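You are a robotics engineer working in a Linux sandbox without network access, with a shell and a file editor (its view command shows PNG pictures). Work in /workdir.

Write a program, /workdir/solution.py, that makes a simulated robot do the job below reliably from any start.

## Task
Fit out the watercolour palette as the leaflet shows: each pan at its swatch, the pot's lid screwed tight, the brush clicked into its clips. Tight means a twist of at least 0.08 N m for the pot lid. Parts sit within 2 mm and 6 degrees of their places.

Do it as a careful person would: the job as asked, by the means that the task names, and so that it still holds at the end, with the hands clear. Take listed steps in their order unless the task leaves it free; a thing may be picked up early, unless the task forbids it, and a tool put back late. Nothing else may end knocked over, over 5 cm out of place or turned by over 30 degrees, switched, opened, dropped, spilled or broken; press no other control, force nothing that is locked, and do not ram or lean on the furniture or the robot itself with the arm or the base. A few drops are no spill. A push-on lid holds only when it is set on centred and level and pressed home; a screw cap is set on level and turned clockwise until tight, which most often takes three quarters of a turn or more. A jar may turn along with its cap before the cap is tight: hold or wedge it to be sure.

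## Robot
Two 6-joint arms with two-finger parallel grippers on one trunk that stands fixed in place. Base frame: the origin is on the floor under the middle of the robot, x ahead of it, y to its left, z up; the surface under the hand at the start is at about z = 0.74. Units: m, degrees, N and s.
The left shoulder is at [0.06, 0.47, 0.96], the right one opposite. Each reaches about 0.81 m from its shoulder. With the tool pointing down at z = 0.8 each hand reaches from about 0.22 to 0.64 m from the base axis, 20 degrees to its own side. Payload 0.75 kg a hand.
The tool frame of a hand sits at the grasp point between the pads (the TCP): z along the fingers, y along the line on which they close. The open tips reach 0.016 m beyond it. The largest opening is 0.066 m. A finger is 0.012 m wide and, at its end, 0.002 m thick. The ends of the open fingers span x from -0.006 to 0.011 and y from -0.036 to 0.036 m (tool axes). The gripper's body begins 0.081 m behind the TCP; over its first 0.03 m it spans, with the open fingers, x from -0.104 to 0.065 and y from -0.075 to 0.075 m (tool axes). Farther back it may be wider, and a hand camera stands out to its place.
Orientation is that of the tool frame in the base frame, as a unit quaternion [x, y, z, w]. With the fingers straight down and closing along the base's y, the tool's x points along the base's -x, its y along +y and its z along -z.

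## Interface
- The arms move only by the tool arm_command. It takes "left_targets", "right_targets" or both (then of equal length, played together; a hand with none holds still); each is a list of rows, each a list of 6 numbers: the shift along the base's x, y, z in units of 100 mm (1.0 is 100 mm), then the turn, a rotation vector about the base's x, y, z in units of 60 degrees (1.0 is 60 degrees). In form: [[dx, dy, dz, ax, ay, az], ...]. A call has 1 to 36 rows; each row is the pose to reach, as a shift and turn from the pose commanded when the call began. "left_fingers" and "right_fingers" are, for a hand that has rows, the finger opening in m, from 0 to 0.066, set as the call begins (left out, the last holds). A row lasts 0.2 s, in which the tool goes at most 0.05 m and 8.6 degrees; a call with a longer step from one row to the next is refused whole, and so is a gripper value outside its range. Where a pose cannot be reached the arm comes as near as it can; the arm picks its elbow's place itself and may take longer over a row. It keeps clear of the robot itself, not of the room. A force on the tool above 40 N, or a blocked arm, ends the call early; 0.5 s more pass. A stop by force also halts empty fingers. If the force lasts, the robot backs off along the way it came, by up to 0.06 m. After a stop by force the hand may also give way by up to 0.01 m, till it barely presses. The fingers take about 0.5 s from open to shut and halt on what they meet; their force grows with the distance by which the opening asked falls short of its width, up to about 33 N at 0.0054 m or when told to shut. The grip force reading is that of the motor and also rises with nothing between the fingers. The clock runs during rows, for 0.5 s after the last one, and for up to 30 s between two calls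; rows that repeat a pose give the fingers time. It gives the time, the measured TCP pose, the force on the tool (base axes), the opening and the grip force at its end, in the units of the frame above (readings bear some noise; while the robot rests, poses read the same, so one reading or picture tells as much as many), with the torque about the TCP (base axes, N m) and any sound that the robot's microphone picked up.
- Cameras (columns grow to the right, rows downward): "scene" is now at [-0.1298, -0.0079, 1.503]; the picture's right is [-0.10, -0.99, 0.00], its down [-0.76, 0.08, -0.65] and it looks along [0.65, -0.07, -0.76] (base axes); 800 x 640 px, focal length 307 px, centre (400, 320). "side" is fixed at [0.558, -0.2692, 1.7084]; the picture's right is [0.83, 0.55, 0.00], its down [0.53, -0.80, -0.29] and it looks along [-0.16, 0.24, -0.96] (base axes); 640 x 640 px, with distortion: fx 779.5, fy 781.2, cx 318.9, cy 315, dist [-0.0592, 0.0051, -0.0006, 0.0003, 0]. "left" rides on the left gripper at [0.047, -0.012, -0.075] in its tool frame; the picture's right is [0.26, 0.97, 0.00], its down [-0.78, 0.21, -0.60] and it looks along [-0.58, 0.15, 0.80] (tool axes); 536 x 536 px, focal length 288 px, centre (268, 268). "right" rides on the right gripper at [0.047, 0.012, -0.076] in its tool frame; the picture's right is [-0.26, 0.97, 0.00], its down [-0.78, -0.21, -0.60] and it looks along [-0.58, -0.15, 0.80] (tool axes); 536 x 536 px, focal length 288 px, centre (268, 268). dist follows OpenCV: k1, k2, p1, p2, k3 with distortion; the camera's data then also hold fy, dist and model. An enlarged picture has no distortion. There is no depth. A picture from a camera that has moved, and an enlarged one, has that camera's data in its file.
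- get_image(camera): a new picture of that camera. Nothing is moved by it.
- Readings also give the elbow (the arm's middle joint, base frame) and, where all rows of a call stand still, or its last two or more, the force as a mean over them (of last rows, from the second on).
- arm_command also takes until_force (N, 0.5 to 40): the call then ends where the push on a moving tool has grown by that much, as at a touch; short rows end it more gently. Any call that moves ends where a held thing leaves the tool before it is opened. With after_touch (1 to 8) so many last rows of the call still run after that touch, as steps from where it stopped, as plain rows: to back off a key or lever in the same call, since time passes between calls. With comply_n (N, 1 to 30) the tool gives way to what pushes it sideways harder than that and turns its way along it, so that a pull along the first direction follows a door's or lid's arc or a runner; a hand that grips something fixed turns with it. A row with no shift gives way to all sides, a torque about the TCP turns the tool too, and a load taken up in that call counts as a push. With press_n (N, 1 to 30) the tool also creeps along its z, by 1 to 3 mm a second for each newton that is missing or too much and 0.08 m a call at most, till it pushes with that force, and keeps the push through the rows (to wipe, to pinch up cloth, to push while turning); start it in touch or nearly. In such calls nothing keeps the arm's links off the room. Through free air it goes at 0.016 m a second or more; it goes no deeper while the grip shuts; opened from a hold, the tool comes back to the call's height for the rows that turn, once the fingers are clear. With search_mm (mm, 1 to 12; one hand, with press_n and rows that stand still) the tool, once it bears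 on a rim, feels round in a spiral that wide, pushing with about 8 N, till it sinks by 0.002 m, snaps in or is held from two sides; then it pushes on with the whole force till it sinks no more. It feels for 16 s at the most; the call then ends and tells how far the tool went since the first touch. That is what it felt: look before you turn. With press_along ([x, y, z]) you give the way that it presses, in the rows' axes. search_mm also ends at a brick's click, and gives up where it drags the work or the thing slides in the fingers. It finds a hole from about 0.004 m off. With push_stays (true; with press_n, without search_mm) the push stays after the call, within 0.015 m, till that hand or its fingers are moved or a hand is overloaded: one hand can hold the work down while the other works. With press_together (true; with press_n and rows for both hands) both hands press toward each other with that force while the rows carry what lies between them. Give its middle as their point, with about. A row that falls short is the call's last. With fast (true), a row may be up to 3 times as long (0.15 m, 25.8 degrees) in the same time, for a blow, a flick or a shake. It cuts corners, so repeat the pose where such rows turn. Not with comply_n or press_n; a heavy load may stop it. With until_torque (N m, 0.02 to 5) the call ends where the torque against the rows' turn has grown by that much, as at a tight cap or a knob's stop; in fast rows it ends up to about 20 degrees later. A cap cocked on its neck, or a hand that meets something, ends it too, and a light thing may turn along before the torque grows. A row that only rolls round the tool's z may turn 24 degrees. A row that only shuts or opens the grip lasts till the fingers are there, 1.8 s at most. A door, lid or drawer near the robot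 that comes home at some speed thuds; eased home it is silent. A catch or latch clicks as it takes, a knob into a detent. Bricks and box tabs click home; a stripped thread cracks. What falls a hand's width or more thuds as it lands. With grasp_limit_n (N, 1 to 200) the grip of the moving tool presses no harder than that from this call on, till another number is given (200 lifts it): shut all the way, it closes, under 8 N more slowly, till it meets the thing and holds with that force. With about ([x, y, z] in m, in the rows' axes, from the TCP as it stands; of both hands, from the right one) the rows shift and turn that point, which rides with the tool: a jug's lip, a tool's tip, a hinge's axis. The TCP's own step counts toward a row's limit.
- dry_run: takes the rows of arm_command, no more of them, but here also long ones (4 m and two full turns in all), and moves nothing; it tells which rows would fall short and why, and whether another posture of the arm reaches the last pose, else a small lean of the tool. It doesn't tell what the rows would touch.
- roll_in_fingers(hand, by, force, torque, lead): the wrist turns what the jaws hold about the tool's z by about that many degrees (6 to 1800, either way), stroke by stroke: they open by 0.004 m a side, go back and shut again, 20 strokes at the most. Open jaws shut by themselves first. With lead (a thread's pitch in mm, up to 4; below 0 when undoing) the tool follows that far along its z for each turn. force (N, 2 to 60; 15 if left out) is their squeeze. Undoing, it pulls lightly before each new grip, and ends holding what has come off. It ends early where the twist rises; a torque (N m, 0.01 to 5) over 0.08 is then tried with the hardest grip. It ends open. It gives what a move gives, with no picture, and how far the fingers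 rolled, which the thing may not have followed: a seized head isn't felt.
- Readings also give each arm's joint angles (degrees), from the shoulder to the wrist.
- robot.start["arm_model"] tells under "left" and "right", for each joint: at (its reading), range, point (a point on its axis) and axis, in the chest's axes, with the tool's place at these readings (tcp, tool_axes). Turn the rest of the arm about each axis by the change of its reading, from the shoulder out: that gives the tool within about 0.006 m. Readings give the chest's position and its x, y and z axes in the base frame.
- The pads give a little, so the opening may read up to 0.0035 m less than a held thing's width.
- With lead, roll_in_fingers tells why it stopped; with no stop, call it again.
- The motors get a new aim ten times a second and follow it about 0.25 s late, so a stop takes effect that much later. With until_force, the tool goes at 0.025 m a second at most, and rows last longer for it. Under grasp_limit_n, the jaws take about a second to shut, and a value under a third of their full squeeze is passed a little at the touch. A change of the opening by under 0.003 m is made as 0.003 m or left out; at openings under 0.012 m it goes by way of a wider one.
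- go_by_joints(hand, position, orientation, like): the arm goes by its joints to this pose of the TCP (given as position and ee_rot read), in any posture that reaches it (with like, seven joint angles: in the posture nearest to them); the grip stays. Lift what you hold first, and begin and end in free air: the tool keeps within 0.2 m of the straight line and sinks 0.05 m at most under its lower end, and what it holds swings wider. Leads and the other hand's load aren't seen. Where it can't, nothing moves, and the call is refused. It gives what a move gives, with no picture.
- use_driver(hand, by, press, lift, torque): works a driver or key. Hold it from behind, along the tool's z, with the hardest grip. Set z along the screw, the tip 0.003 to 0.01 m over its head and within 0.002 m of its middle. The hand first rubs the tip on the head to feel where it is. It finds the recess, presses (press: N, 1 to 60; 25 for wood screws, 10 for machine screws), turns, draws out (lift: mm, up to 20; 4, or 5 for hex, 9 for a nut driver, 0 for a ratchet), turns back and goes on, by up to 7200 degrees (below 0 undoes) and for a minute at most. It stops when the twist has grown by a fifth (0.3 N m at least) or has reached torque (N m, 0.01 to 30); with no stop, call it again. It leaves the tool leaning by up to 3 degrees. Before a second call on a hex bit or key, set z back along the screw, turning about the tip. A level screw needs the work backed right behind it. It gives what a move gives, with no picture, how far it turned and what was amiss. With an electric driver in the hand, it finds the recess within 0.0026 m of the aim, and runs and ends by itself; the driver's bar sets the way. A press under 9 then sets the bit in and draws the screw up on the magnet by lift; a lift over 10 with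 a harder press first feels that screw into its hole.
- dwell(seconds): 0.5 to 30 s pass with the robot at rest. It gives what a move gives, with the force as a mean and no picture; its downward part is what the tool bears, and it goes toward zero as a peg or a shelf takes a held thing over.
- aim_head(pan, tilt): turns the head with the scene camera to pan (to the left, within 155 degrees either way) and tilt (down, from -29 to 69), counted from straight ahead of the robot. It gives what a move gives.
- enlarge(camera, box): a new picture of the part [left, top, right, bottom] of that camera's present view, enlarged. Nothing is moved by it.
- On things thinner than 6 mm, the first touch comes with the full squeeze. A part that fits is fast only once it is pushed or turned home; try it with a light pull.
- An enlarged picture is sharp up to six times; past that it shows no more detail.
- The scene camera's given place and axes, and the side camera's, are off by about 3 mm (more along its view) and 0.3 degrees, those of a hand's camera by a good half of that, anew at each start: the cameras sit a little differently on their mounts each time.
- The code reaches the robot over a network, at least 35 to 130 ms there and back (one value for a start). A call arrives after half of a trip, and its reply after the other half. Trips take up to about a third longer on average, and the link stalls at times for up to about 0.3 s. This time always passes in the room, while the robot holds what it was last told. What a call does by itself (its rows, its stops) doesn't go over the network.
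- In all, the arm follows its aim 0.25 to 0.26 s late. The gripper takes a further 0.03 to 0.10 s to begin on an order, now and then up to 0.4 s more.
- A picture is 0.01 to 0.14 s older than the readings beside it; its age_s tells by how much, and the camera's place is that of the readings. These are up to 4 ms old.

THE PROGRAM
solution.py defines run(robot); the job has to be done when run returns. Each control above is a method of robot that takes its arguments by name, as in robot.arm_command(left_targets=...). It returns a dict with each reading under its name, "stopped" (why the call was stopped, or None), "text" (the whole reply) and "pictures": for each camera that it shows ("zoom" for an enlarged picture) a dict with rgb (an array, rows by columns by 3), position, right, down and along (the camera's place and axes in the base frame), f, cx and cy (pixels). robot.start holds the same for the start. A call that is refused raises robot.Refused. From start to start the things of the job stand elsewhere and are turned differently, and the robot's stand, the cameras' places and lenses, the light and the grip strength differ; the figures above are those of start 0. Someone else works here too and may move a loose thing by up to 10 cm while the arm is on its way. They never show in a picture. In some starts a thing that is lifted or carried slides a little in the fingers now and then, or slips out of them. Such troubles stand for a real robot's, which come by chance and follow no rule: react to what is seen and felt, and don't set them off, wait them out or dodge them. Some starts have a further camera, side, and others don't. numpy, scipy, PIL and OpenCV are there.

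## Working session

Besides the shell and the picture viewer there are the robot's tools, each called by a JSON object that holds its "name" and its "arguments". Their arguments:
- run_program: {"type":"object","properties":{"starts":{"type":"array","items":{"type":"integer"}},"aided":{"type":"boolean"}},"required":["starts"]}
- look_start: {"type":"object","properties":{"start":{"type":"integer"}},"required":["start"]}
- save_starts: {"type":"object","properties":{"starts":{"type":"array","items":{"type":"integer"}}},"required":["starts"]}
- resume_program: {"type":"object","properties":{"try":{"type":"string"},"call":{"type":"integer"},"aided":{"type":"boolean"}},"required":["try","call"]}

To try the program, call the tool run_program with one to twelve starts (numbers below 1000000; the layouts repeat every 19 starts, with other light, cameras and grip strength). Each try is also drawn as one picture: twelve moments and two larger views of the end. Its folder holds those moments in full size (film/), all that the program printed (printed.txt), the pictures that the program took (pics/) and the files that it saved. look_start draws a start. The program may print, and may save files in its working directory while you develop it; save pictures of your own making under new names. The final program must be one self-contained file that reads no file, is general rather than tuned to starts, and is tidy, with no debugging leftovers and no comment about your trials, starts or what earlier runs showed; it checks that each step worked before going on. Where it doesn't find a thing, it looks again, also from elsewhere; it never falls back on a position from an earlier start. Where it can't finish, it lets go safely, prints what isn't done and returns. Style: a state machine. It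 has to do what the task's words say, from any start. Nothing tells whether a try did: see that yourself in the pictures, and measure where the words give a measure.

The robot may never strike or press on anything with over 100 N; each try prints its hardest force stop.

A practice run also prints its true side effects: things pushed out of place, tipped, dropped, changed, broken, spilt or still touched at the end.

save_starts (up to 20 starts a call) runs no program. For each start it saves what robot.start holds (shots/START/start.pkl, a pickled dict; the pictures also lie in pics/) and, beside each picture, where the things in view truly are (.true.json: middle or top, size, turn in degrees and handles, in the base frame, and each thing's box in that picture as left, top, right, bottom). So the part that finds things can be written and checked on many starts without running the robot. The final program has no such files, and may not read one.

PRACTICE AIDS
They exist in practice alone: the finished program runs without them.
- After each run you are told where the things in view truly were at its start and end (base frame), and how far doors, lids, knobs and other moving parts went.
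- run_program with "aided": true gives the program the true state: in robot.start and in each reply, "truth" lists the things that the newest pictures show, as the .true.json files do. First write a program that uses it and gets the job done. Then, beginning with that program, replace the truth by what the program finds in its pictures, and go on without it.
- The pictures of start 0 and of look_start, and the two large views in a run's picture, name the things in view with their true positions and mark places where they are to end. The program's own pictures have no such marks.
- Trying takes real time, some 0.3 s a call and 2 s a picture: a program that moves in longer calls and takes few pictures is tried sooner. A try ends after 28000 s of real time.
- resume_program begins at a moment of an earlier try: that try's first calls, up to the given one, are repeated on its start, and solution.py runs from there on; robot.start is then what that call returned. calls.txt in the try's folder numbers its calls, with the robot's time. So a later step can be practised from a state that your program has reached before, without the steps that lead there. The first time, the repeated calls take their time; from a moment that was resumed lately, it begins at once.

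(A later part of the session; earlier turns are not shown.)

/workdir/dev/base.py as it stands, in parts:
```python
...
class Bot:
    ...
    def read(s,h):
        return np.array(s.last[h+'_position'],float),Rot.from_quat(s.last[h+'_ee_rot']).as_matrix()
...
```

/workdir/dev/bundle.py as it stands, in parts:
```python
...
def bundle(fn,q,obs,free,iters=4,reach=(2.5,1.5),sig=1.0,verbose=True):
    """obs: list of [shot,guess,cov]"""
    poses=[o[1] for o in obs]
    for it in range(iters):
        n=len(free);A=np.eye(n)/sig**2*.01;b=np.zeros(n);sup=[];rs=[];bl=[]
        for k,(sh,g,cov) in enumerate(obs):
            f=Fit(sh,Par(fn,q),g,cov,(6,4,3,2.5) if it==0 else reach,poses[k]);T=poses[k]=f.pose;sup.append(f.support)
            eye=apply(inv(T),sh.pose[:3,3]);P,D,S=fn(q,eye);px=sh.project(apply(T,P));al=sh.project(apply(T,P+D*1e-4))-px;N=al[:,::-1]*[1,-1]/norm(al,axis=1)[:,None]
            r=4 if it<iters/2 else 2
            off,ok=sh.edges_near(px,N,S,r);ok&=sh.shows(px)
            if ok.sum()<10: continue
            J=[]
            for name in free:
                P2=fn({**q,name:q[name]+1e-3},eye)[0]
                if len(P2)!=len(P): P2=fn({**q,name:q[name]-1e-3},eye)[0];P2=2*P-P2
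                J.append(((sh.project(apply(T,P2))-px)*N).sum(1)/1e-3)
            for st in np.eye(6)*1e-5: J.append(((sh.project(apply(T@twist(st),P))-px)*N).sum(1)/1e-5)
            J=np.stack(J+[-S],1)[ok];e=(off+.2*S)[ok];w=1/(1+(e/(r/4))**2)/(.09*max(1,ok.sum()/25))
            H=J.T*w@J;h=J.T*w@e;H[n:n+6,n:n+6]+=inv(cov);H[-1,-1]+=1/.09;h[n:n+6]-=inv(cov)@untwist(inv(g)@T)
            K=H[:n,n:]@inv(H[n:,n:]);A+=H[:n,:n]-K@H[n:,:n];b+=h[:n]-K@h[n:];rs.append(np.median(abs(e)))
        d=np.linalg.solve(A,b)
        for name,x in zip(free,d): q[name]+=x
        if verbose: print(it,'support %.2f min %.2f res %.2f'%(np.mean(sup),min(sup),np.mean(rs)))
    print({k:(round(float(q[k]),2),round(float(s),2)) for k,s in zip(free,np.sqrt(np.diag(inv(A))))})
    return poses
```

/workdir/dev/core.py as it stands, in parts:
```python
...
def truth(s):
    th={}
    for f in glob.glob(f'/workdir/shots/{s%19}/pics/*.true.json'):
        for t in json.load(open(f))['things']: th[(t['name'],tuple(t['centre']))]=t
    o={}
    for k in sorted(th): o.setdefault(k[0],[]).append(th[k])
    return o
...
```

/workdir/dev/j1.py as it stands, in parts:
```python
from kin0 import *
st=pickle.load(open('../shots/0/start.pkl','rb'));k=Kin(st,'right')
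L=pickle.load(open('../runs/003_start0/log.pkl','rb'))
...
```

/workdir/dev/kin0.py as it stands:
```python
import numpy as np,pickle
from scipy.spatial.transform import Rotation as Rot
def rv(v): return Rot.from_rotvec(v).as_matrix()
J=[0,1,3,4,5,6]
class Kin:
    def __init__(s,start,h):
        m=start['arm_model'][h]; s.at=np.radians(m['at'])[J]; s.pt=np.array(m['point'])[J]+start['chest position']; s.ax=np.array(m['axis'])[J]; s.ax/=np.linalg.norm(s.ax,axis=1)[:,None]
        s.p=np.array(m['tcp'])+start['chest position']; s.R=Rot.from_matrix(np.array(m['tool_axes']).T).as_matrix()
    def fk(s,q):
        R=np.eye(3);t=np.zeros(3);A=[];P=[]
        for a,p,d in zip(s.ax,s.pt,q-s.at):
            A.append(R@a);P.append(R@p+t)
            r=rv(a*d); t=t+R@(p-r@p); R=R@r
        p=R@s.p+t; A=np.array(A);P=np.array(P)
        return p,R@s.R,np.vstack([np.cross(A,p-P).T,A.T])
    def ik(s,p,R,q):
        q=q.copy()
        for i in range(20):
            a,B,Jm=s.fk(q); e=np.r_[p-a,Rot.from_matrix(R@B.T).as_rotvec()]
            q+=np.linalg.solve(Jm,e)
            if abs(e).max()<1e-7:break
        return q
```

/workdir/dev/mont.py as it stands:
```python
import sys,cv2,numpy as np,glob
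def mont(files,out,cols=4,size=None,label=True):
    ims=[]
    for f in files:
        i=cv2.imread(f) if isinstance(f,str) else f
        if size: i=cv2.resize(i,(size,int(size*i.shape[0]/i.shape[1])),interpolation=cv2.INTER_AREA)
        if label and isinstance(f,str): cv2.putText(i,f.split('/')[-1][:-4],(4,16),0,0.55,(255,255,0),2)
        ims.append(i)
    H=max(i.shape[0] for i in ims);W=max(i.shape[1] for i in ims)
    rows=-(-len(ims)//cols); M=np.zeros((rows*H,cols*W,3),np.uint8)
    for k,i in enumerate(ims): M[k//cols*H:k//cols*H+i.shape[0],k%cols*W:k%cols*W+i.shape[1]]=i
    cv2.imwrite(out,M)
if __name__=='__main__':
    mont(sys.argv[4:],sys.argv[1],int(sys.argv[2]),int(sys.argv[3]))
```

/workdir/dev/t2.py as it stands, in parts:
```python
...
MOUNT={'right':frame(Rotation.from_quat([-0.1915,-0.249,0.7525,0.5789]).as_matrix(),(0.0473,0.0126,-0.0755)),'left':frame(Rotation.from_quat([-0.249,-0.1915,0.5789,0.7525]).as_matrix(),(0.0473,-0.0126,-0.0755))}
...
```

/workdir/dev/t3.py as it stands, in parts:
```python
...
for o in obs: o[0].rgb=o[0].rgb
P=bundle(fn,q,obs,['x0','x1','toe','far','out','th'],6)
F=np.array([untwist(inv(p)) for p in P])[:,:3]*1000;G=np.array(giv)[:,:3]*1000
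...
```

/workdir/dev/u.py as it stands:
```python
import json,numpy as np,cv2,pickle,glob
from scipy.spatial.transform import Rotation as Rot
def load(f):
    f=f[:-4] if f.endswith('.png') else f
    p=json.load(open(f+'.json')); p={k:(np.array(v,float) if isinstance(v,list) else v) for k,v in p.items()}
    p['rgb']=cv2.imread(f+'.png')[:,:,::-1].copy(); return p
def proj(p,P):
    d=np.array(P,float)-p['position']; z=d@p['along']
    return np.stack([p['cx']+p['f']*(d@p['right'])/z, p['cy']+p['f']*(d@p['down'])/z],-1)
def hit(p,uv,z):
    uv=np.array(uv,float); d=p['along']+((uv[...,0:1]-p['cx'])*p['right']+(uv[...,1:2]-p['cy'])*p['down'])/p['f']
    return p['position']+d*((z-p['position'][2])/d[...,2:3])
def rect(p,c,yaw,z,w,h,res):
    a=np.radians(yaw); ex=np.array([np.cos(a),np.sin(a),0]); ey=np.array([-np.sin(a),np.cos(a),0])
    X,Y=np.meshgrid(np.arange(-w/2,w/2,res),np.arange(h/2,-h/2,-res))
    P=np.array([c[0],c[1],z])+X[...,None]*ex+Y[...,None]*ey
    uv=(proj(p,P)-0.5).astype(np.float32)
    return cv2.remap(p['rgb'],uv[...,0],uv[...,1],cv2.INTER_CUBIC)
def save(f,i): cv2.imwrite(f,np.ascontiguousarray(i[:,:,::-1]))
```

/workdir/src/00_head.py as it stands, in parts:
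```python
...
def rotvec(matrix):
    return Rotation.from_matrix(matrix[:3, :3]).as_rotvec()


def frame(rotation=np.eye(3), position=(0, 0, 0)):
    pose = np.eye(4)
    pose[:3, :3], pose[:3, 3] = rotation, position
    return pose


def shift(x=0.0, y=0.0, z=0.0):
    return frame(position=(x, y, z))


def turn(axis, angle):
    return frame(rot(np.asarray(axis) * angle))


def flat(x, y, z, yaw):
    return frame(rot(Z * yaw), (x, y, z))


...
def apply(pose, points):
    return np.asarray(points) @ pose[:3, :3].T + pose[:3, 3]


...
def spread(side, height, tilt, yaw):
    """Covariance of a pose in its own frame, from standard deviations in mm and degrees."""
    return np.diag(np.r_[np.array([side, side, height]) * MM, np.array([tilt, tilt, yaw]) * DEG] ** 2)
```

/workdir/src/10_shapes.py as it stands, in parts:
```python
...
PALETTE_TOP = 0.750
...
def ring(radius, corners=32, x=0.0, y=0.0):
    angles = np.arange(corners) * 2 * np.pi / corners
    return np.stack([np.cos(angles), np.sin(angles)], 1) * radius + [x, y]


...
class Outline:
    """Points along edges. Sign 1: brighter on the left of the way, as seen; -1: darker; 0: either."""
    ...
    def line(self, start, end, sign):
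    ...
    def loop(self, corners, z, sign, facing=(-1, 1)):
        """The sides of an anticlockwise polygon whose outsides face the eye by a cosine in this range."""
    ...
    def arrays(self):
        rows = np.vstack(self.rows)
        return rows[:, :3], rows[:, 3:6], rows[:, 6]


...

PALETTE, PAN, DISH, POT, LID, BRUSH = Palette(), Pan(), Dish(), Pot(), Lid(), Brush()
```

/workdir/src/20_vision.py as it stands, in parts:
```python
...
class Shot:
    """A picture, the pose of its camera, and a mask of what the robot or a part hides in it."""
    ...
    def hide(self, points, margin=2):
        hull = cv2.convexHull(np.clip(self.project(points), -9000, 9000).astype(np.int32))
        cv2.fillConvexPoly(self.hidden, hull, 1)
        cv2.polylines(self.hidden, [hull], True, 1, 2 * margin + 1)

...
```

View /workdir/v/a.png

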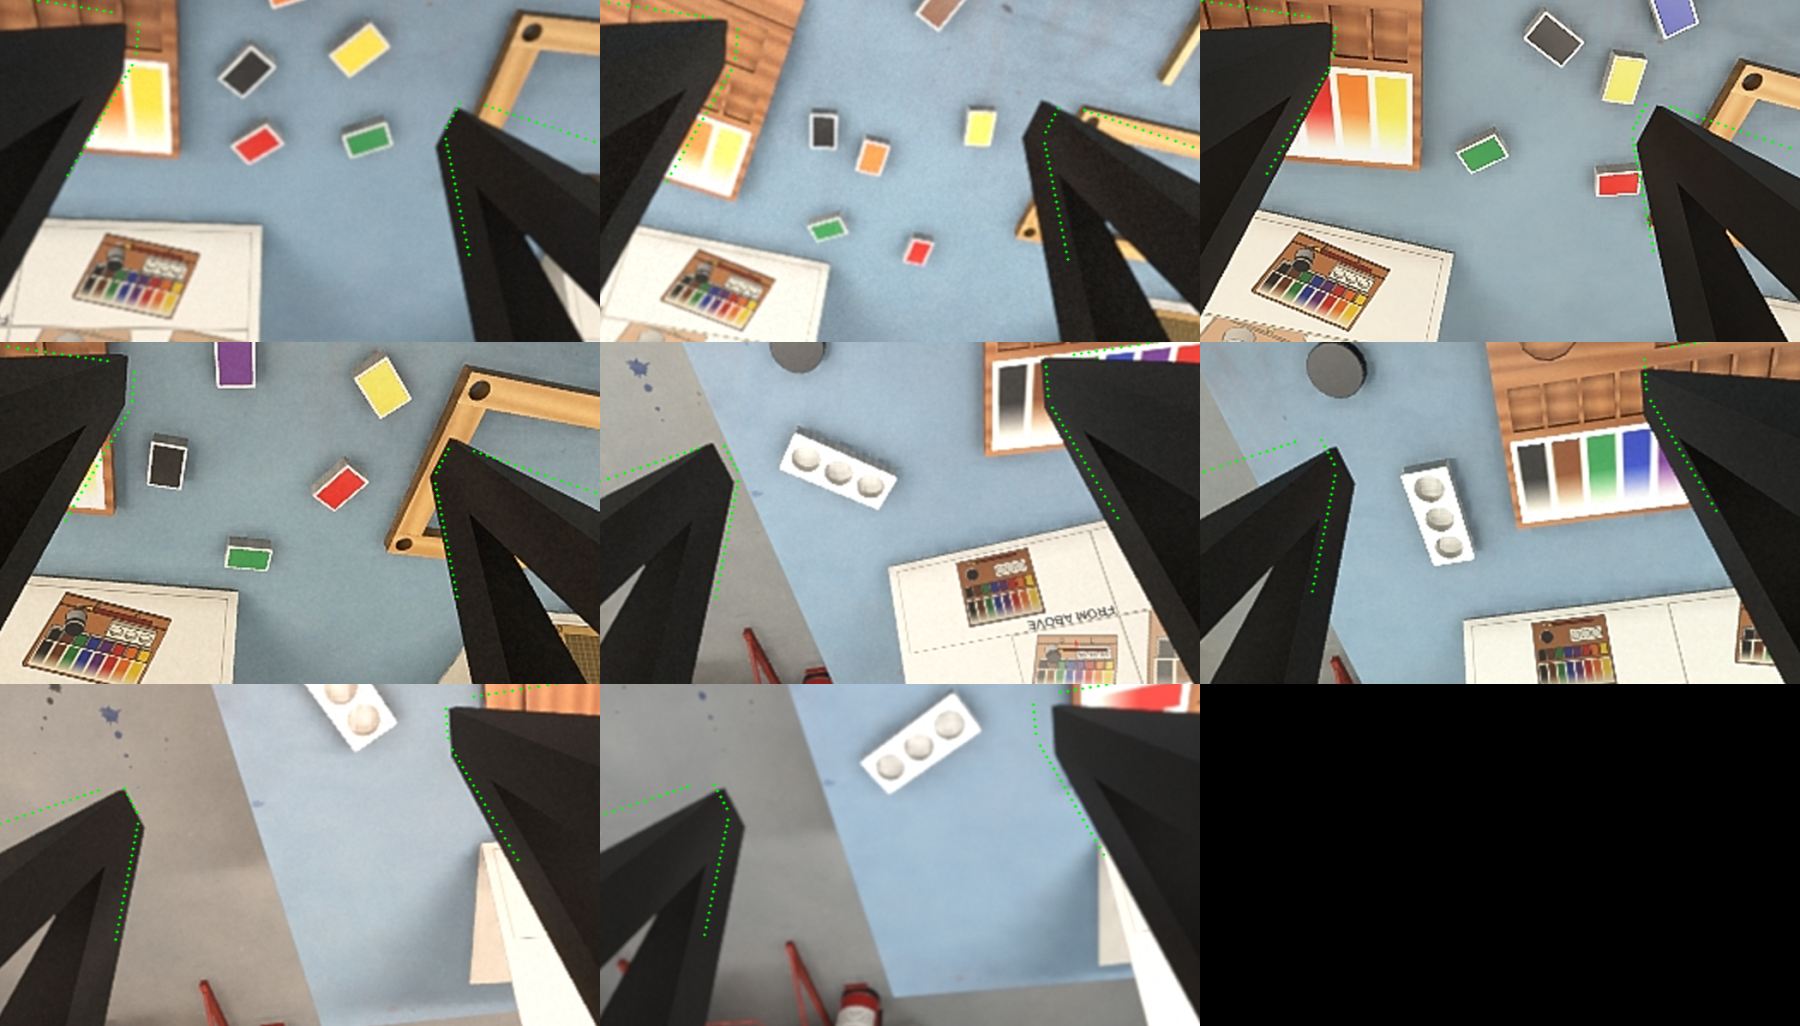

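```bash
cd /workdir/dev
sed -i 's/,-s)/,s)/g' t3.py; sed -i "s/'out','th'\],6)/'out','near','th'],8)/" t3.py; sed -i 's/(6,4,3,2.5) if it==0/(10,6,4,3,2.5) if it<2/' bundle.py; python3 t3.py
```

```text
0 support 0.42 min 0.18 res 0.96
1 support 0.78 min 0.36 res 0.23
2 support 0.98 min 0.43 res 0.11
3 support 0.98 min 0.43 res 0.11
4 support 0.98 min 0.44 res 0.11
5 support 0.98 min 0.44 res 0.11
6 support 0.98 min 0.44 res 0.11
7 support 0.98 min 0.44 res 0.11
{'x0': (-1.0, 0.25), 'x1': (8.66, 0.26), 'toe': (9.92, 0.23), 'far': (35.95, 0.47), 'out': (40.89, 1.84), 'near': (20.78, 0.53), 'th': (3.05, 0.3)}
[0.   0.15 0.5 ] [1.52 1.06 1.76] [0.45 0.47 0.3 ] [np.float64(0.23771346483800024), np.float64(0.13513407941477695), np.float64(0.05122574387887063)] [0.07 0.05 0.06]
[-0.39 -0.07  0.36] [0.39 0.36 0.63] [-0.04  0.1  -0.45] [ 0.   -0.05  0.06]
```

View /workdir/v/a.png

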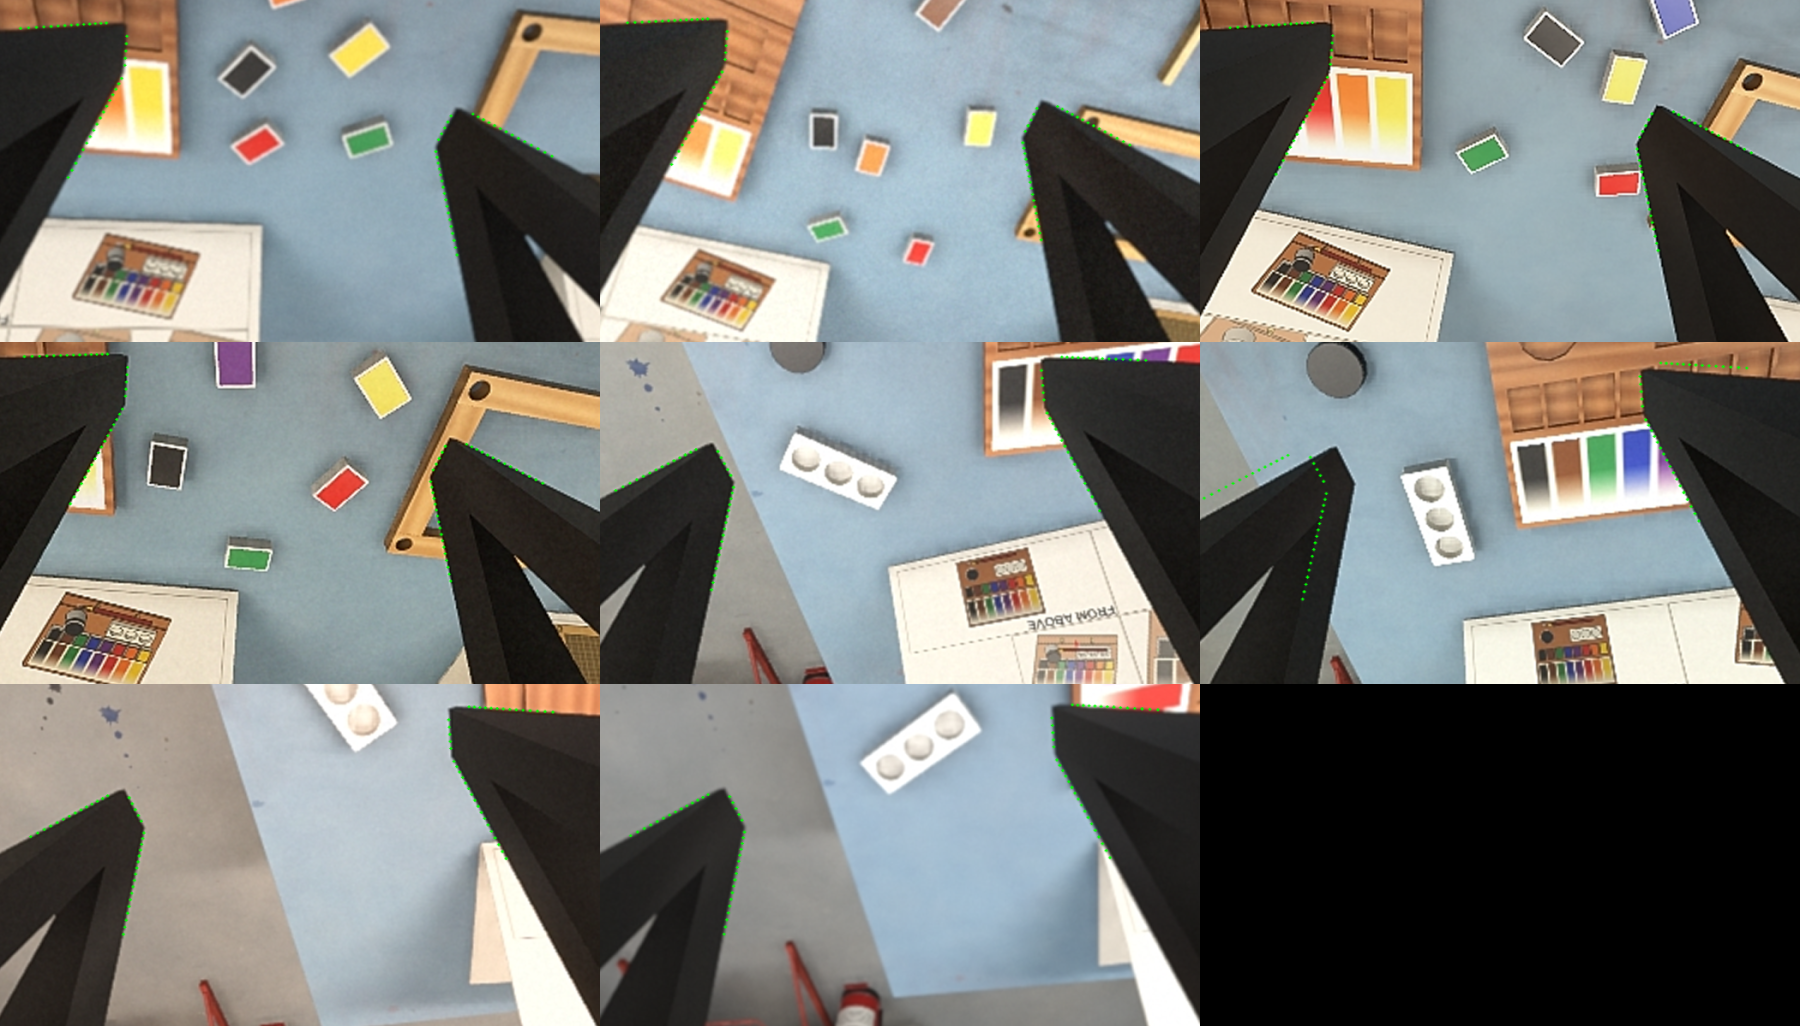

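```bash
cd /workdir
python3 - <<'EOF'
s=open('src/10_shapes.py').read()
s=s.replace('''PALETTE, PAN, DISH''','''class Fingers:
    """The gripper in its tool frame."""
    tip = 16 * MM
    pad = 3.8 * MM

    @staticmethod
    def finger(side, gap):
        sections = [(16, -1, 8.7, 0, 2.5), (-30, -17, 23, 4, 26), (-50, -22, 29, 5, 30), (-66, -17, 27, 6, 30)]
        return np.array([(x, side * (gap / MM / 2 + y), z) for z, *span in sections
                         for x in span[:2] for y in span[2:]]) * MM

    @staticmethod
    def edges(eye, coarse):
        outline = Outline(1.5)
        for side in (-1, 1):
            corners = [(-10, 35.5, -9), (-1, 33, 16), (8.66, 33, 16), (8.66, 36.05, 16), (12.8, 44.2, -4)]
            corners = np.array(corners) * [1, side, 1]
            for k in (0, 1, 3):
                outline.line(corners[k], corners[k + 1], side)
        return outline.arrays()


PALETTE, PAN, DISH''')
open('src/10_shapes.py','w').write(s)
import pickle
d=pickle.load(open('shots/0/start.pkl','rb'));print(d['arm_model']['right']);print(d['arm_model']['left']['range'], d.keys())
EOF
cd dev
cat > t4.py <<'EOF'
from core import *
from t2 import MOUNT
from kin0 import Kin,J
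rng=np.random.default_rng(0)
def best(fs): return max(fs,key=lambda f:f.support*f.seen**.5)
out=[]
for r in sorted(glob.glob('../runs/00[45]_*')):
    s=int(r.split('start')[1]);tr=truth(s);st=pickle.load(open(f'../shots/{s}/start.pkl','rb'))
    L=pickle.load(open(r+'/log.pkl','rb'));t=tr['watercolour palette'][0];W=flat(*t['centre'][:2],PALETTE_TOP,t['yaw']*DEG)
    for h in('left','right'):
        sh=Shot(st['pictures'][h],MOUNT[h]);f=best([Fit(sh,Fingers,np.eye(4),spread(1.5,1.5,.15,.15),(8,5,3,2,1.5),shift(*rng.normal(0,.002,3))) for k in range(8)])
        mount=inv(f.pose)@MOUNT[h];fs=f.support
        es=[(e,L[i-1]) for i,e in enumerate(L) if e['name']=='get_image' and e['args']['camera']==h];files=sorted(glob.glob(r+f'/pics/*_{h}.png'))[1:]
        E=np.eye(4)
        for k,((e,pe),fn) in enumerate(zip(es,files)):
            res=e['res'] if h+'_position' in e['res'] else pe['res'];T=frame(Rotation.from_quat(res[h+'_ee_rot']).as_matrix(),res[h+'_position'])
            sh=Shot(load(fn),T@mount)
            for sd in(-1,1): sh.hide(apply(T,Fingers.finger(sd,.066)))
            fit=None
            if k<4:
                c=sh.pose;t0=time.time()
                starts=[c@turn(X,a*DEG)@turn(Y,b*DEG)@inv(c)@W for a in(-6,-3,0,3,6) for b in(-6,-3,0,3,6)]
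                fit=best([Fit(sh,PALETTE,W,spread(30,30,6,6),(16,12,9,6,4),p) for p in starts]);fit=Fit(sh,PALETTE,W,spread(30,30,6,6),start=fit.pose)
                true=W@inv(fit.pose)@T;d=np.r_[(true[:3,3]-T[:3,3])*1000,np.degrees(rotvec(true@inv(T)))]
                print(s,h,k,f'{fs:.2f} sup {fit.support:.2f} seen {fit.seen:.2f} {time.time()-t0:.1f}s',d,np.sqrt(np.diag(inv(fit.info)))*[1e3,1e3,1e3,57,57,57])
            out.append(dict(s=s,h=h,k=k,file=fn,T=T,mount=mount,q=np.radians(res[h+'_joint angles'])[J],W=W,pose=fit and fit.pose,info=fit and fit.info,sup=fit and fit.support))
pickle.dump(out,open('t4.pkl','wb'))
EOF
python3 t4.py
```

```text
{'at': [42.51, 14.59, 0.0, 82.01, 0.1, 84.38, 42.24], 'range': [[-175.0, 175.0], [-104.0, 70.0], [0.0, 0.0], [2.0, 178.0], [-175.0, 175.0], [-105.0, 126.0], [-175.0, 175.0]], 'point': [[0.06, -0.47, -0.0481], [0.06, -0.47, 0.0], [0.06, -0.47, 0.0], [0.1582, -0.38, 0.2753], [0.3046, -0.2457, 0.2523], [0.3779, -0.1786, 0.2408], [0.3764, -0.1797, 0.1361]], 'axis': [[0.0, 0.0, 1.0], [-0.6757, 0.7371, 0.0], [0.0, 0.0, 0.0], [-0.6757, 0.7371, 0.0], [0.7323, 0.6713, -0.1149], [-0.6756, 0.7373, 0.0018], [-0.0138, -0.0103, -0.9999]], 'slides': [False, False, False, False, False, False, False], 'tcp': [0.3752, -0.1807, 0.0411], 'tool_axes': [[-0.9999, -0.0037, 0.0131], [-0.0038, 0.9999, -0.0102], [-0.013, -0.0103, -0.9999]]}
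[[-175.0, 175.0], [-104.0, 70.0], [0.0, 0.0], [2.0, 178.0], [-175.0, 175.0], [-105.0, 126.0], [-175.0, 175.0]] dict_keys(['stopped', 'text', 'time', 'left_position', 'left_ee_rot', 'left_wrist_force', 'left_ft_torque', 'left_finger_gap', 'left_grip_force', 'left_joint angles', 'left_elbow', 'right_position', 'right_ee_rot', 'right_wrist_force', 'right_ft_torque', 'right_finger_gap', 'right_grip_force', 'right_joint angles', 'right_elbow', 'chest position', 'chest axes', 'head pan, tilt', 'pictures', 'arm_model'])
0 left 0 1.00 sup 0.95 seen 0.48 0.6s [ 0.87 -4.71 -3.96  1.33 -3.62 -8.74] [0.39 0.28 0.5  0.23 0.16 0.11]
0 left 1 1.00 sup 1.00 seen 0.83 0.6s [ 0.28 -4.97 -2.62  2.05 -3.31 -8.43] [0.22 0.2  0.41 0.23 0.13 0.09]
0 left 2 1.00 sup 0.96 seen 0.82 0.7s [-4.16 -4.52 -5.98  1.93 -4.83 -9.07] [0.15 0.11 0.13 0.1  0.07 0.07]
0 left 3 1.00 sup 1.00 seen 0.57 0.7s [ 0.01 -5.37 -3.37  1.26 -3.38 -9.1 ] [0.12 0.19 0.3  0.15 0.16 0.1 ]
0 right 0 1.00 sup 1.00 seen 0.59 0.7s [-0.48  3.48 -5.52 -0.93 -2.24  3.8 ] [0.14 0.25 0.4  0.21 0.21 0.1 ]
0 right 1 1.00 sup 0.99 seen 0.82 0.7s [-0.09  3.46 -4.7  -1.41 -2.    3.59] [0.15 0.14 0.35 0.23 0.14 0.08]
0 right 2 1.00 sup 1.00 seen 0.67 0.7s [-1.75  2.06 -6.22 -1.23 -2.6   3.76] [0.09 0.08 0.11 0.09 0.06 0.06]
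0 right 3 1.00 sup 1.00 seen 0.72 0.6s [-0.12  2.28 -6.08 -0.86 -1.88  3.97] [0.15 0.13 0.19 0.1  0.11 0.08]
11 left 0 1.00 sup 0.99 seen 0.55 0.5s [-2.99  0.12 -4.52 -0.64  2.23 -1.76] [0.51 1.4  0.96 0.18 0.26 0.18]
11 left 1 1.00 sup 0.99 seen 0.75 0.6s [-1.39  1.86 -3.41 -0.75  2.18 -2.  ] [0.44 0.58 0.67 0.16 0.2  0.14]
11 left 2 1.00 sup 0.77 seen 0.78 0.6s [28.28  3.24 -1.67 -1.02  0.9  -1.22] [0.21 0.7  0.35 0.11 0.15 0.24]
11 left 3 1.00 sup 0.84 seen 0.21 0.6s [-13.77  14.72   0.39  -5.19   5.9   -3.64] [7.38 2.68 5.44 0.39 0.85 0.47]
11 right 0 1.00 sup 0.98 seen 0.57 0.6s [  6.65 -10.27  -4.78  -4.24   0.57   1.72] [0.22 0.1  0.31 0.28 0.14 0.11]
11 right 1 1.00 sup 1.00 seen 0.84 0.6s [ 4.37 -8.02 -3.58 -3.76  1.8   1.89] [0.15 0.14 0.27 0.2  0.13 0.08]
11 right 2 1.00 sup 1.00 seen 0.48 0.6s [-1.32 -4.01 -6.76 -2.62  2.2   3.18] [0.07 0.08 0.15 0.12 0.09 0.06]
11 right 3 1.00 sup 0.99 seen 0.88 0.6s [  5.85 -10.56  -4.79  -4.11   0.93   1.92] [0.2  0.09 0.21 0.13 0.09 0.06]
8 left 0 0.99 sup 0.95 seen 0.88 0.6s [10.18 -0.99 -4.94  3.54 -4.74 -3.27] [1.2  0.49 0.87 0.27 0.17 0.14]
8 left 1 0.99 sup 1.00 seen 0.51 0.6s [ 3.62 -3.36 -5.27  4.23 -5.47 -2.2 ] [0.48 0.4  0.67 0.19 0.15 0.1 ]
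8 left 2 0.99 sup 0.95 seen 0.89 0.6s [ -3.17  -3.98 -10.89   4.37  -3.7   -4.29] [0.4  0.11 0.22 0.15 0.09 0.08]
8 left 3 0.99 sup 0.99 seen 0.23 0.7s [ 4.28 -3.67 -7.37  3.39 -6.06 -3.18] [0.16 0.49 0.82 0.21 0.29 0.09]
8 right 0 0.97 sup 0.96 seen 0.55 0.7s [-2.31  4.79 -2.04  1.73  0.44  2.75] [0.12 0.25 0.36 0.18 0.28 0.15]
8 right 1 0.97 sup 1.00 seen 0.85 0.7s [-1.97  2.61 -2.91  1.85 -0.23  2.81] [0.11 0.12 0.22 0.17 0.16 0.08]
8 right 2 0.97 sup 0.99 seen 0.47 0.6s [ 0.61  1.52 -0.67  1.35 -1.99  1.9 ] [0.08 0.07 0.15 0.09 0.09 0.07]
8 right 3 0.97 sup 0.99 seen 0.70 0.6s [-1.01  3.29 -2.4   1.46  0.17  2.65] [0.1  0.18 0.19 0.09 0.11 0.08]
1 left 0 0.99 sup 1.00 seen 0.55 0.6s [ -6.03 -10.45  -3.39  -2.65  -1.67   0.35] [0.54 0.47 0.89 0.23 0.26 0.12]
1 left 1 0.99 sup 1.00 seen 0.84 0.6s [-3.97 -8.93 -2.54 -2.47 -1.91  0.41] [0.2  0.22 0.45 0.24 0.14 0.1 ]
1 left 2 0.99 sup 0.99 seen 0.85 0.6s [-0.62 -5.05 -0.01 -1.82 -2.34  1.5 ] [0.14 0.13 0.16 0.11 0.07 0.07]
1 left 3 0.99 sup 1.00 seen 0.56 0.6s [-4.51 -8.66 -3.37 -2.72 -1.32  0.32] [0.15 0.24 0.34 0.14 0.18 0.1 ]
1 right 0 1.00 sup 1.00 seen 0.52 0.6s [-3.96  5.45 -2.25  0.69 -0.1   3.07] [0.19 0.25 0.42 0.21 0.2  0.1 ]
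1 right 1 1.00 sup 0.99 seen 0.85 0.6s [-2.48  4.63 -2.21  0.73 -0.17  2.93] [0.16 0.16 0.35 0.21 0.13 0.08]
1 right 2 1.00 sup 1.00 seen 0.66 0.6s [-0.8   3.08 -2.45  0.73 -1.47  2.6 ] [0.1  0.09 0.11 0.09 0.07 0.06]
1 right 3 1.00 sup 1.00 seen 0.73 0.6s [-2.21  3.74 -3.43  1.    0.05  2.99] [0.14 0.17 0.24 0.12 0.11 0.09]
13 left 0 1.00 sup 0.72 seen 0.28 0.6s [ -7.71  13.6  -25.53  -5.58  -3.89  -6.09] [1.08 0.55 0.96 0.27 0.22 0.14]
13 left 1 1.00 sup 1.00 seen 0.90 0.6s [-1.49 -2.17 -2.72 -1.07  0.07 -4.18] [0.3  0.27 0.46 0.19 0.13 0.1 ]
13 left 2 1.00 sup 0.96 seen 0.70 0.6s [ 0.27 -1.   -1.43 -0.88 -1.7  -3.47] [0.23 0.12 0.17 0.11 0.07 0.08]
13 left 3 1.00 sup 0.53 seen 0.56 0.6s [-29.49  -2.85  -4.17  -1.06   0.08  -4.02] [0.1  0.39 0.33 0.13 0.17 0.11]
13 right 0 0.99 sup 1.00 seen 0.45 0.6s [-1.55  5.25 -1.57  0.89 -0.33 -1.78] [0.12 0.36 0.44 0.18 0.27 0.15]
13 right 1 0.99 sup 1.00 seen 0.81 0.6s [-1.17  5.14 -0.89  0.43 -0.26 -1.93] [0.17 0.23 0.42 0.19 0.17 0.1 ]
13 right 2 0.99 sup 1.00 seen 0.44 0.6s [-1.7   5.48 -0.31  0.18  0.31 -1.86] [0.1  0.08 0.12 0.1  0.07 0.07]
13 right 3 0.99 sup 1.00 seen 0.76 0.7s [-0.65  6.5  -0.43  0.7   0.01 -1.96] [0.16 0.3  0.28 0.12 0.1  0.12]
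16 left 0 1.00 sup 0.88 seen 0.51 0.7s [-3.87  2.88 -2.59 -2.83  6.15  5.14] [0.5  1.03 0.96 0.26 0.27 0.16]
16 left 1 1.00 sup 1.00 seen 0.76 0.7s [-1.01  4.87  0.72 -2.94  6.    4.68] [0.3  0.33 0.56 0.18 0.19 0.11]
16 left 2 1.00 sup 0.89 seen 0.79 0.6s [ 7.62  3.99  3.83 -3.96  5.7   5.64] [0.14 0.32 0.24 0.13 0.11 0.1 ]
16 left 3 1.00 sup 0.61 seen 0.27 0.6s [-3.04  6.22  9.27 -1.95  5.24  5.61] [0.17 0.1  0.32 0.32 0.11 0.06]
16 right 0 1.00 sup 0.98 seen 0.66 0.6s [ 5.21 -1.23 -4.87 -1.99 -2.27  3.76] [0.34 0.16 0.41 0.26 0.16 0.08]
16 right 1 1.00 sup 1.00 seen 0.85 0.6s [ 3.83 -0.69 -4.78 -2.54 -1.98  3.74] [0.18 0.14 0.33 0.17 0.15 0.09]
16 right 2 1.00 sup 0.99 seen 0.53 0.6s [-2.2   1.64 -6.99 -2.13 -1.66  4.69] [0.06 0.09 0.09 0.08 0.07 0.06]
16 right 3 1.00 sup 0.98 seen 0.86 0.6s [ 4.12  0.26 -4.03 -2.36 -2.28  4.21] [0.24 0.12 0.27 0.12 0.11 0.07]
3 left 0 1.00 sup 0.99 seen 0.54 0.6s [ 2.01  0.95 -2.5   1.22 -1.58 -2.12] [0.95 0.49 0.95 0.26 0.2  0.12]
3 left 1 1.00 sup 1.00 seen 0.80 0.6s [ 2.07 -0.21 -4.87  1.38 -1.66 -1.99] [0.3  0.3  0.53 0.22 0.14 0.1 ]
3 left 2 1.00 sup 0.98 seen 0.79 0.6s [ 0.09  0.24 -5.46  1.25 -1.58 -2.36] [0.26 0.15 0.19 0.11 0.08 0.09]
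3 left 3 1.00 sup 1.00 seen 0.42 0.7s [ 2.71  0.74 -5.11  1.09 -1.79 -2.34] [0.1  0.28 0.44 0.16 0.2  0.1 ]
3 right 0 1.00 sup 1.00 seen 0.54 0.6s [-4.77  7.63 -3.87  2.58 -1.48 -2.54] [0.11 0.29 0.4  0.18 0.24 0.13]
3 right 1 1.00 sup 1.00 seen 0.81 0.6s [-2.89  7.08 -2.34  1.89 -1.87 -2.73] [0.15 0.17 0.38 0.22 0.16 0.09]
3 right 2 1.00 sup 0.99 seen 0.58 0.6s [-0.14  3.17 -0.64  1.18 -1.42 -3.56] [0.1  0.09 0.13 0.1  0.07 0.08]
3 right 3 1.00 sup 1.00 seen 0.74 0.6s [-3.15  7.53 -2.67  2.22 -1.37 -2.73] [0.14 0.23 0.26 0.12 0.1  0.1 ]
4 left 0 0.96 sup 0.96 seen 0.68 0.6s [-0.95  0.44 -1.49  0.36  0.03  3.1 ] [1.32 0.65 1.03 0.27 0.18 0.14]
4 left 1 0.96 sup 1.00 seen 0.79 0.7s [ 0.79  0.1  -2.32  0.24  0.07  3.21] [0.49 0.46 0.66 0.22 0.15 0.12]
4 left 2 0.96 sup 0.97 seen 0.75 0.6s [-0.45  0.39 -1.96  0.26  1.19  2.93] [0.47 0.15 0.25 0.14 0.1  0.1 ]
4 left 3 0.96 sup 0.99 seen 0.21 0.6s [ 2.05  0.69 -3.17  0.45  0.03  3.1 ] [0.24 1.1  0.97 0.22 0.4  0.08]
4 right 0 1.00 sup 1.00 seen 0.31 0.6s [ 1.56 -6.82 -1.22 -0.15  1.97 -0.36] [0.16 0.33 0.46 0.2  0.5  0.25]
4 right 1 1.00 sup 1.00 seen 0.80 0.5s [ 0.65 -2.63 -1.76 -0.36  2.06 -0.68] [0.17 0.19 0.36 0.17 0.2  0.11]
4 right 2 1.00 sup 0.98 seen 0.27 0.5s [ 0.45 -0.16 -0.33 -0.05  2.47 -0.25] [0.1  0.1  0.15 0.16 0.11 0.1 ]
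4 right 3 1.00 sup 1.00 seen 0.86 0.6s [ 2.32 -3.73 -1.17 -0.69  1.97 -0.96] [0.15 0.26 0.24 0.12 0.09 0.11]
7 left 0 0.99 sup 1.00 seen 0.50 0.5s [-3.12  1.02 -2.24 -1.84  2.71  2.29] [0.26 0.34 0.5  0.21 0.16 0.1 ]
7 left 1 0.99 sup 1.00 seen 0.86 0.6s [-1.13  1.41 -1.53 -2.13  2.29  2.31] [0.19 0.22 0.43 0.22 0.14 0.1 ]
7 left 2 0.99 sup 0.98 seen 0.81 0.6s [ 4.35  2.78  0.97 -2.36  2.07  3.22] [0.11 0.11 0.13 0.1  0.06 0.06]
7 left 3 0.99 sup 1.00 seen 0.58 0.6s [ 0.39  3.97 -2.37 -1.6   2.49  2.73] [0.15 0.21 0.32 0.13 0.17 0.1 ]
7 right 0 1.00 sup 1.00 seen 0.57 0.6s [ 0.26 11.63 -4.44  0.09 -4.52  2.55] [0.25 0.29 0.47 0.23 0.19 0.1 ]
7 right 1 1.00 sup 1.00 seen 0.83 0.6s [ 0.69 10.97 -4.11 -0.64 -4.59  2.36] [0.18 0.16 0.39 0.23 0.14 0.09]
7 right 2 1.00 sup 0.99 seen 0.73 0.6s [-2.37  7.51 -5.73 -1.18 -4.61  2.43] [0.08 0.1  0.1  0.09 0.06 0.05]
7 right 3 1.00 sup 1.00 seen 0.69 0.6s [-0.34 11.69 -4.92  0.4  -4.49  2.95] [0.14 0.22 0.26 0.14 0.13 0.1 ]
```

```bash
cd /workdir/dev
cat > t5.py <<'EOF'
from core import *
from kin0 import Kin,J
from scipy.optimize import least_squares
D=pickle.load(open('t4.pkl','rb'));allr=[];TH=[]
for s in sorted({d['s'] for d in D}):
  st=pickle.load(open(f'../shots/{s}/start.pkl','rb'))
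  for h in('left','right'):
    K=Kin(st,h);O=[d for d in D if d['s']==s and d['h']==h and d['k']<4 and d['sup']>.87]
    if len(O)<4: continue
    def err(x,d):
        p,R,_=K.fk(d['q']);A=frame(R,p);p,R,_=K.fk(d['q']+x[:6]);B=frame(R,p+x[6:9]);T=B@inv(A)@d['T']
        return T,d['W']@inv(d['pose'])@d['T']
    def res(x):
        r=[x[:6]/(3*DEG),x[6:9]/(.002)]
        for d in O:
            T,true=err(x,d);r.append(np.r_[(T[:3,3]-true[:3,3])/.0007,rotvec(T@inv(true))/(.2*DEG)])
        return np.concatenate(r)
    x=least_squares(res,np.zeros(9),x_scale=.01).x;r=res(x)[9:].reshape(-1,6)*[.7,.7,.7,.2,.2,.2];allr.append(r);TH.append(x)
    print(s,h,np.degrees(x[:6]),x[6:]*1000,'rms',np.sqrt((r**2).mean(0)))
allr=np.array(allr);print(allr.mean(0),allr.std(0));TH=np.array(TH);print(np.degrees(TH[:,:6].mean(0)),np.degrees(TH[:,:6].std(0)),TH[:,6:].mean(0)*1000,TH[:,6:].std(0)*1000)
EOF
python3 t5.py
```

```text
0 left [ 1.47  0.2   0.   -3.92 -0.94 -5.97] [-2.16 -2.8  -1.86] rms [0.96 0.5  0.55 0.12 0.1  0.11]
0 right [ 0.79  0.43  0.21 -2.36 -1.11 -2.09] [-2.38  2.02 -0.97] rms [1.18 0.68 0.68 0.16 0.13 0.09]
1 left [ 0.3  -0.28  1.08  0.28 -3.95  0.5 ] [-6.37 -0.56 -0.03] rms [0.98 0.91 0.57 0.14 0.12 0.03]
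1 right [ 0.06  0.39 -0.21  0.5  -0.85 -3.18] [-3.19  0.33 -0.74] rms [0.8  0.44 0.33 0.16 0.07 0.09]
3 left [ 0.48  0.52 -0.17 -2.11 -0.26 -0.99] [-0.84 -0.31 -0.68] rms [0.89 0.6  0.66 0.09 0.09 0.04]
3 right [ 0.37 -0.58  1.36  0.13 -3.58  2.95] [-3.99  0.97 -0.78] rms [0.85 0.39 0.45 0.18 0.07 0.09]
4 left [-0.24  0.08  0.22 -0.09 -0.    2.92] [-0.84 -1.82 -0.43] rms [0.9  0.31 0.58 0.11 0.05 0.04]
4 right [-0.22 -0.29  0.06  1.31  1.94 -0.06] [ 7.19 -0.38 -3.15] rms [0.61 1.22 0.32 0.36 0.17 0.13]
7 left [-1.32 -0.26  0.55  3.45 -0.31 -0.08] [ 0.36  1.4  -1.66] rms [0.31 0.65 0.32 0.13 0.14 0.05]
7 right [ 1.56  0.37  0.34 -4.01 -3.35  0.46] [-5.47  3.46 -0.4 ] rms [1.28 0.7  0.44 0.15 0.15 0.09]
8 left [ 2.38  0.91 -0.69 -6.8   0.18  1.37] [ 2.12 -2.25 -2.31] rms [0.82 0.36 0.96 0.11 0.42 0.07]
8 right [-0.42 -0.2   0.53  1.29 -1.54 -3.77] [-2.68  1.   -1.4 ] rms [0.56 0.65 0.39 0.13 0.12 0.08]
11 right [ 0.04  0.94 -0.79 -1.86  3.69 -1.01] [ 6.69  1.4  -1.62] rms [0.43 0.95 0.87 0.07 0.02 0.09]
13 right [ 0.36 -0.22  0.21  0.17 -0.64  2.15] [ 0.35  2.64 -1.51] rms [0.76 0.5  0.26 0.18 0.14 0.09]
16 right [ 1.1   0.17 -0.08 -3.35  0.49 -1.51] [ 2.75  2.1  -3.64] rms [0.56 0.44 0.46 0.17 0.12 0.05]
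[[ 0.79  0.05  0.24 -0.05  0.   -0.03]
 [ 0.25  0.05 -0.16  0.02  0.05  0.02]
 [-0.1  -0.04 -0.35  0.04 -0.   -0.02]
 [-0.87 -0.11  0.45  0.01  0.04  0.03]] [[0.8  0.91 0.57 0.21 0.18 0.08]
 [0.45 0.5  0.47 0.14 0.06 0.08]
 [0.62 0.55 0.33 0.15 0.15 0.08]
 [0.32 0.61 0.43 0.13 0.17 0.06]]
[ 0.45  0.15  0.18 -1.16 -0.68 -0.55] [0.88 0.44 0.55 2.56 1.93 2.43] [-0.56  0.48 -1.41] [3.83 1.76 0.99]
```

```bash
cd /workdir/dev
cat > t6.py <<'EOF'
from bundle import *
D=pickle.load(open('t4.pkl','rb'))
def shot(d,pose=None):
    T=d['T'] if pose is None else pose
    sh=Shot(load(d['file']),T@d['mount'])
    for sd in(-1,1): sh.hide(apply(T,Fingers.finger(sd,.066)))
    return sh
O=[d for d in D if d['k']<4 and d['sup']>.94]
q=dict(cx=114,cy0=24,cy1=104,cz=.4,sw=11.5,sy=28.65,sp=28,sx=0,pw=12.4,ph=18.4,py=-2,pd=5,dx=-50,dy=-54,dw=51,dh=21,ox=75,oy=-58,orad=22.1,low=5,step=-82,y0=-110,y1=110,x1=120,h=10,dd=5)
def fn(q,eye):
    o=Outline(4,eye);o.loop(box(q['cx'],(q['cy1']-q['cy0'])/2,0,(q['cy1']+q['cy0'])/2),q['cz'],1)
    for k in range(8):
        c=np.c_[box(q['sw'],15,(k-3.5)*q['sp']+q['sx'],q['sy']+15),np.full(4,q['cz'])]
        for j in(3,0,1):o.line(c[j],c[(j+1)%4],-1)
    x=q['x1']
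    o.line((x,-82,0),(x,q['y1'],0),0).line((x,q['y1'],0),(-x,q['y1'],0),0).line((-x,q['y1'],0),(-x,-82,0),0).line((-x,q['y0'],-q['low']),(x,q['y0'],-q['low']),0)
    for k in range(8):
        r=box(q['pw'],q['ph'],(k-3.5)*28,q['py']);o.loop(r,0,-1,(-1,-.15)).loop(r,-q['pd'],1,(-1,-.3))
    for r in[box(q['dw'],q['dh'],q['dx'],q['dy']),ring(q['orad'],12,q['ox'],q['oy'])]:o.loop(r,0,-1,(-1,-.15)).loop(r,-q['dd'],1,(-1,-.3))
    for xx in(-x,x):o.line((xx,-110,-q['low']),(xx,-82,-q['low']),0)
    if eye[1]<-.11:o.line((-120,q['step'],0),(120,q['step'],0),1).line((-120,q['step'],-q['low']),(120,q['step'],-q['low']),-1)
    return o.arrays()
if __name__=='__main__':
    obs=[[shot(d),d['pose'],spread(10,10,3,3)] for d in O]
    P=bundle(fn,q,obs,[k for k in q if k not in('h','py','cz')],4)
    # heights of other things against the palette
    for name,shape in[('paint pan',PAN),('mixing dish',DISH)]:
        zs=[]
        for d,p in zip(O,P):
            sh=shot(d,d['W']@inv(p)@d['T'])
            for t in truth(d['s'])[name]:
                g=flat(*t['centre'][:2],shape.level,t['yaw']*DEG)
                if norm(g[:3,3]-sh.pose[:3,3])>.26: continue
                f=Fit(sh,shape,g,spread(5,5,.2,3))
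                if f.support>.9 and f.seen>.9: zs.append([(f.pose[2,3]-shape.level)*1000,norm(g[:3,3]-sh.pose[:3,3])*1000])
        zs=np.array(zs);print(name,zs[np.argsort(zs[:,1])].T)
EOF
python3 t6.py
```

```text
0 support 0.97 min 0.88 res 0.17
1 support 0.97 min 0.89 res 0.15
2 support 0.99 min 0.91 res 0.14
3 support 0.99 min 0.90 res 0.13
{'cx': (114.1, 0.07), 'cy0': (23.81, 0.05), 'cy1': (104.07, 0.1), 'sw': (11.32, 0.03), 'sy': (28.75, 0.06), 'sp': (27.99, 0.01), 'sx': (0.0, 0.03), 'pw': (12.43, 0.04), 'ph': (18.39, 0.05), 'pd': (4.94, 0.07), 'dx': (-50.05, 0.09), 'dy': (-54.0, 0.07), 'dw': (51.12, 0.09), 'dh': (21.01, 0.06), 'ox': (75.02, 0.09), 'oy': (-58.02, 0.09), 'orad': (22.18, 0.07), 'low': (5.34, 0.09), 'step': (-81.84, 0.08), 'y0': (-109.57, 0.08), 'y1': (110.11, 0.1), 'x1': (120.05, 0.05), 'dd': (4.97, 0.1)}
paint pan [[ -4.59  -4.18  -4.77  -4.36  -3.98  -4.78  -4.67  -4.17  -4.22  -3.6   -3.44  -5.9   -4.55  -4.26  -3.51  -4.83  -3.79  -3.68  -3.3   -3.59]
 [154.67 164.13 168.3  174.2  189.16 190.66 201.34 213.61 219.42 238.54 241.32 241.35 244.11 244.64 245.1  246.67 248.25 248.34 250.13 259.  ]]Traceback (most recent call last):
  File "/workdir/dev/t6.py", line 36, in <module>
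    zs=np.array(zs);print(name,zs[np.argsort(zs[:,1])].T)
                                             ~~^^^^^
IndexError: too many indices for array: array is 1-dimensional, but 2 were indexed
```

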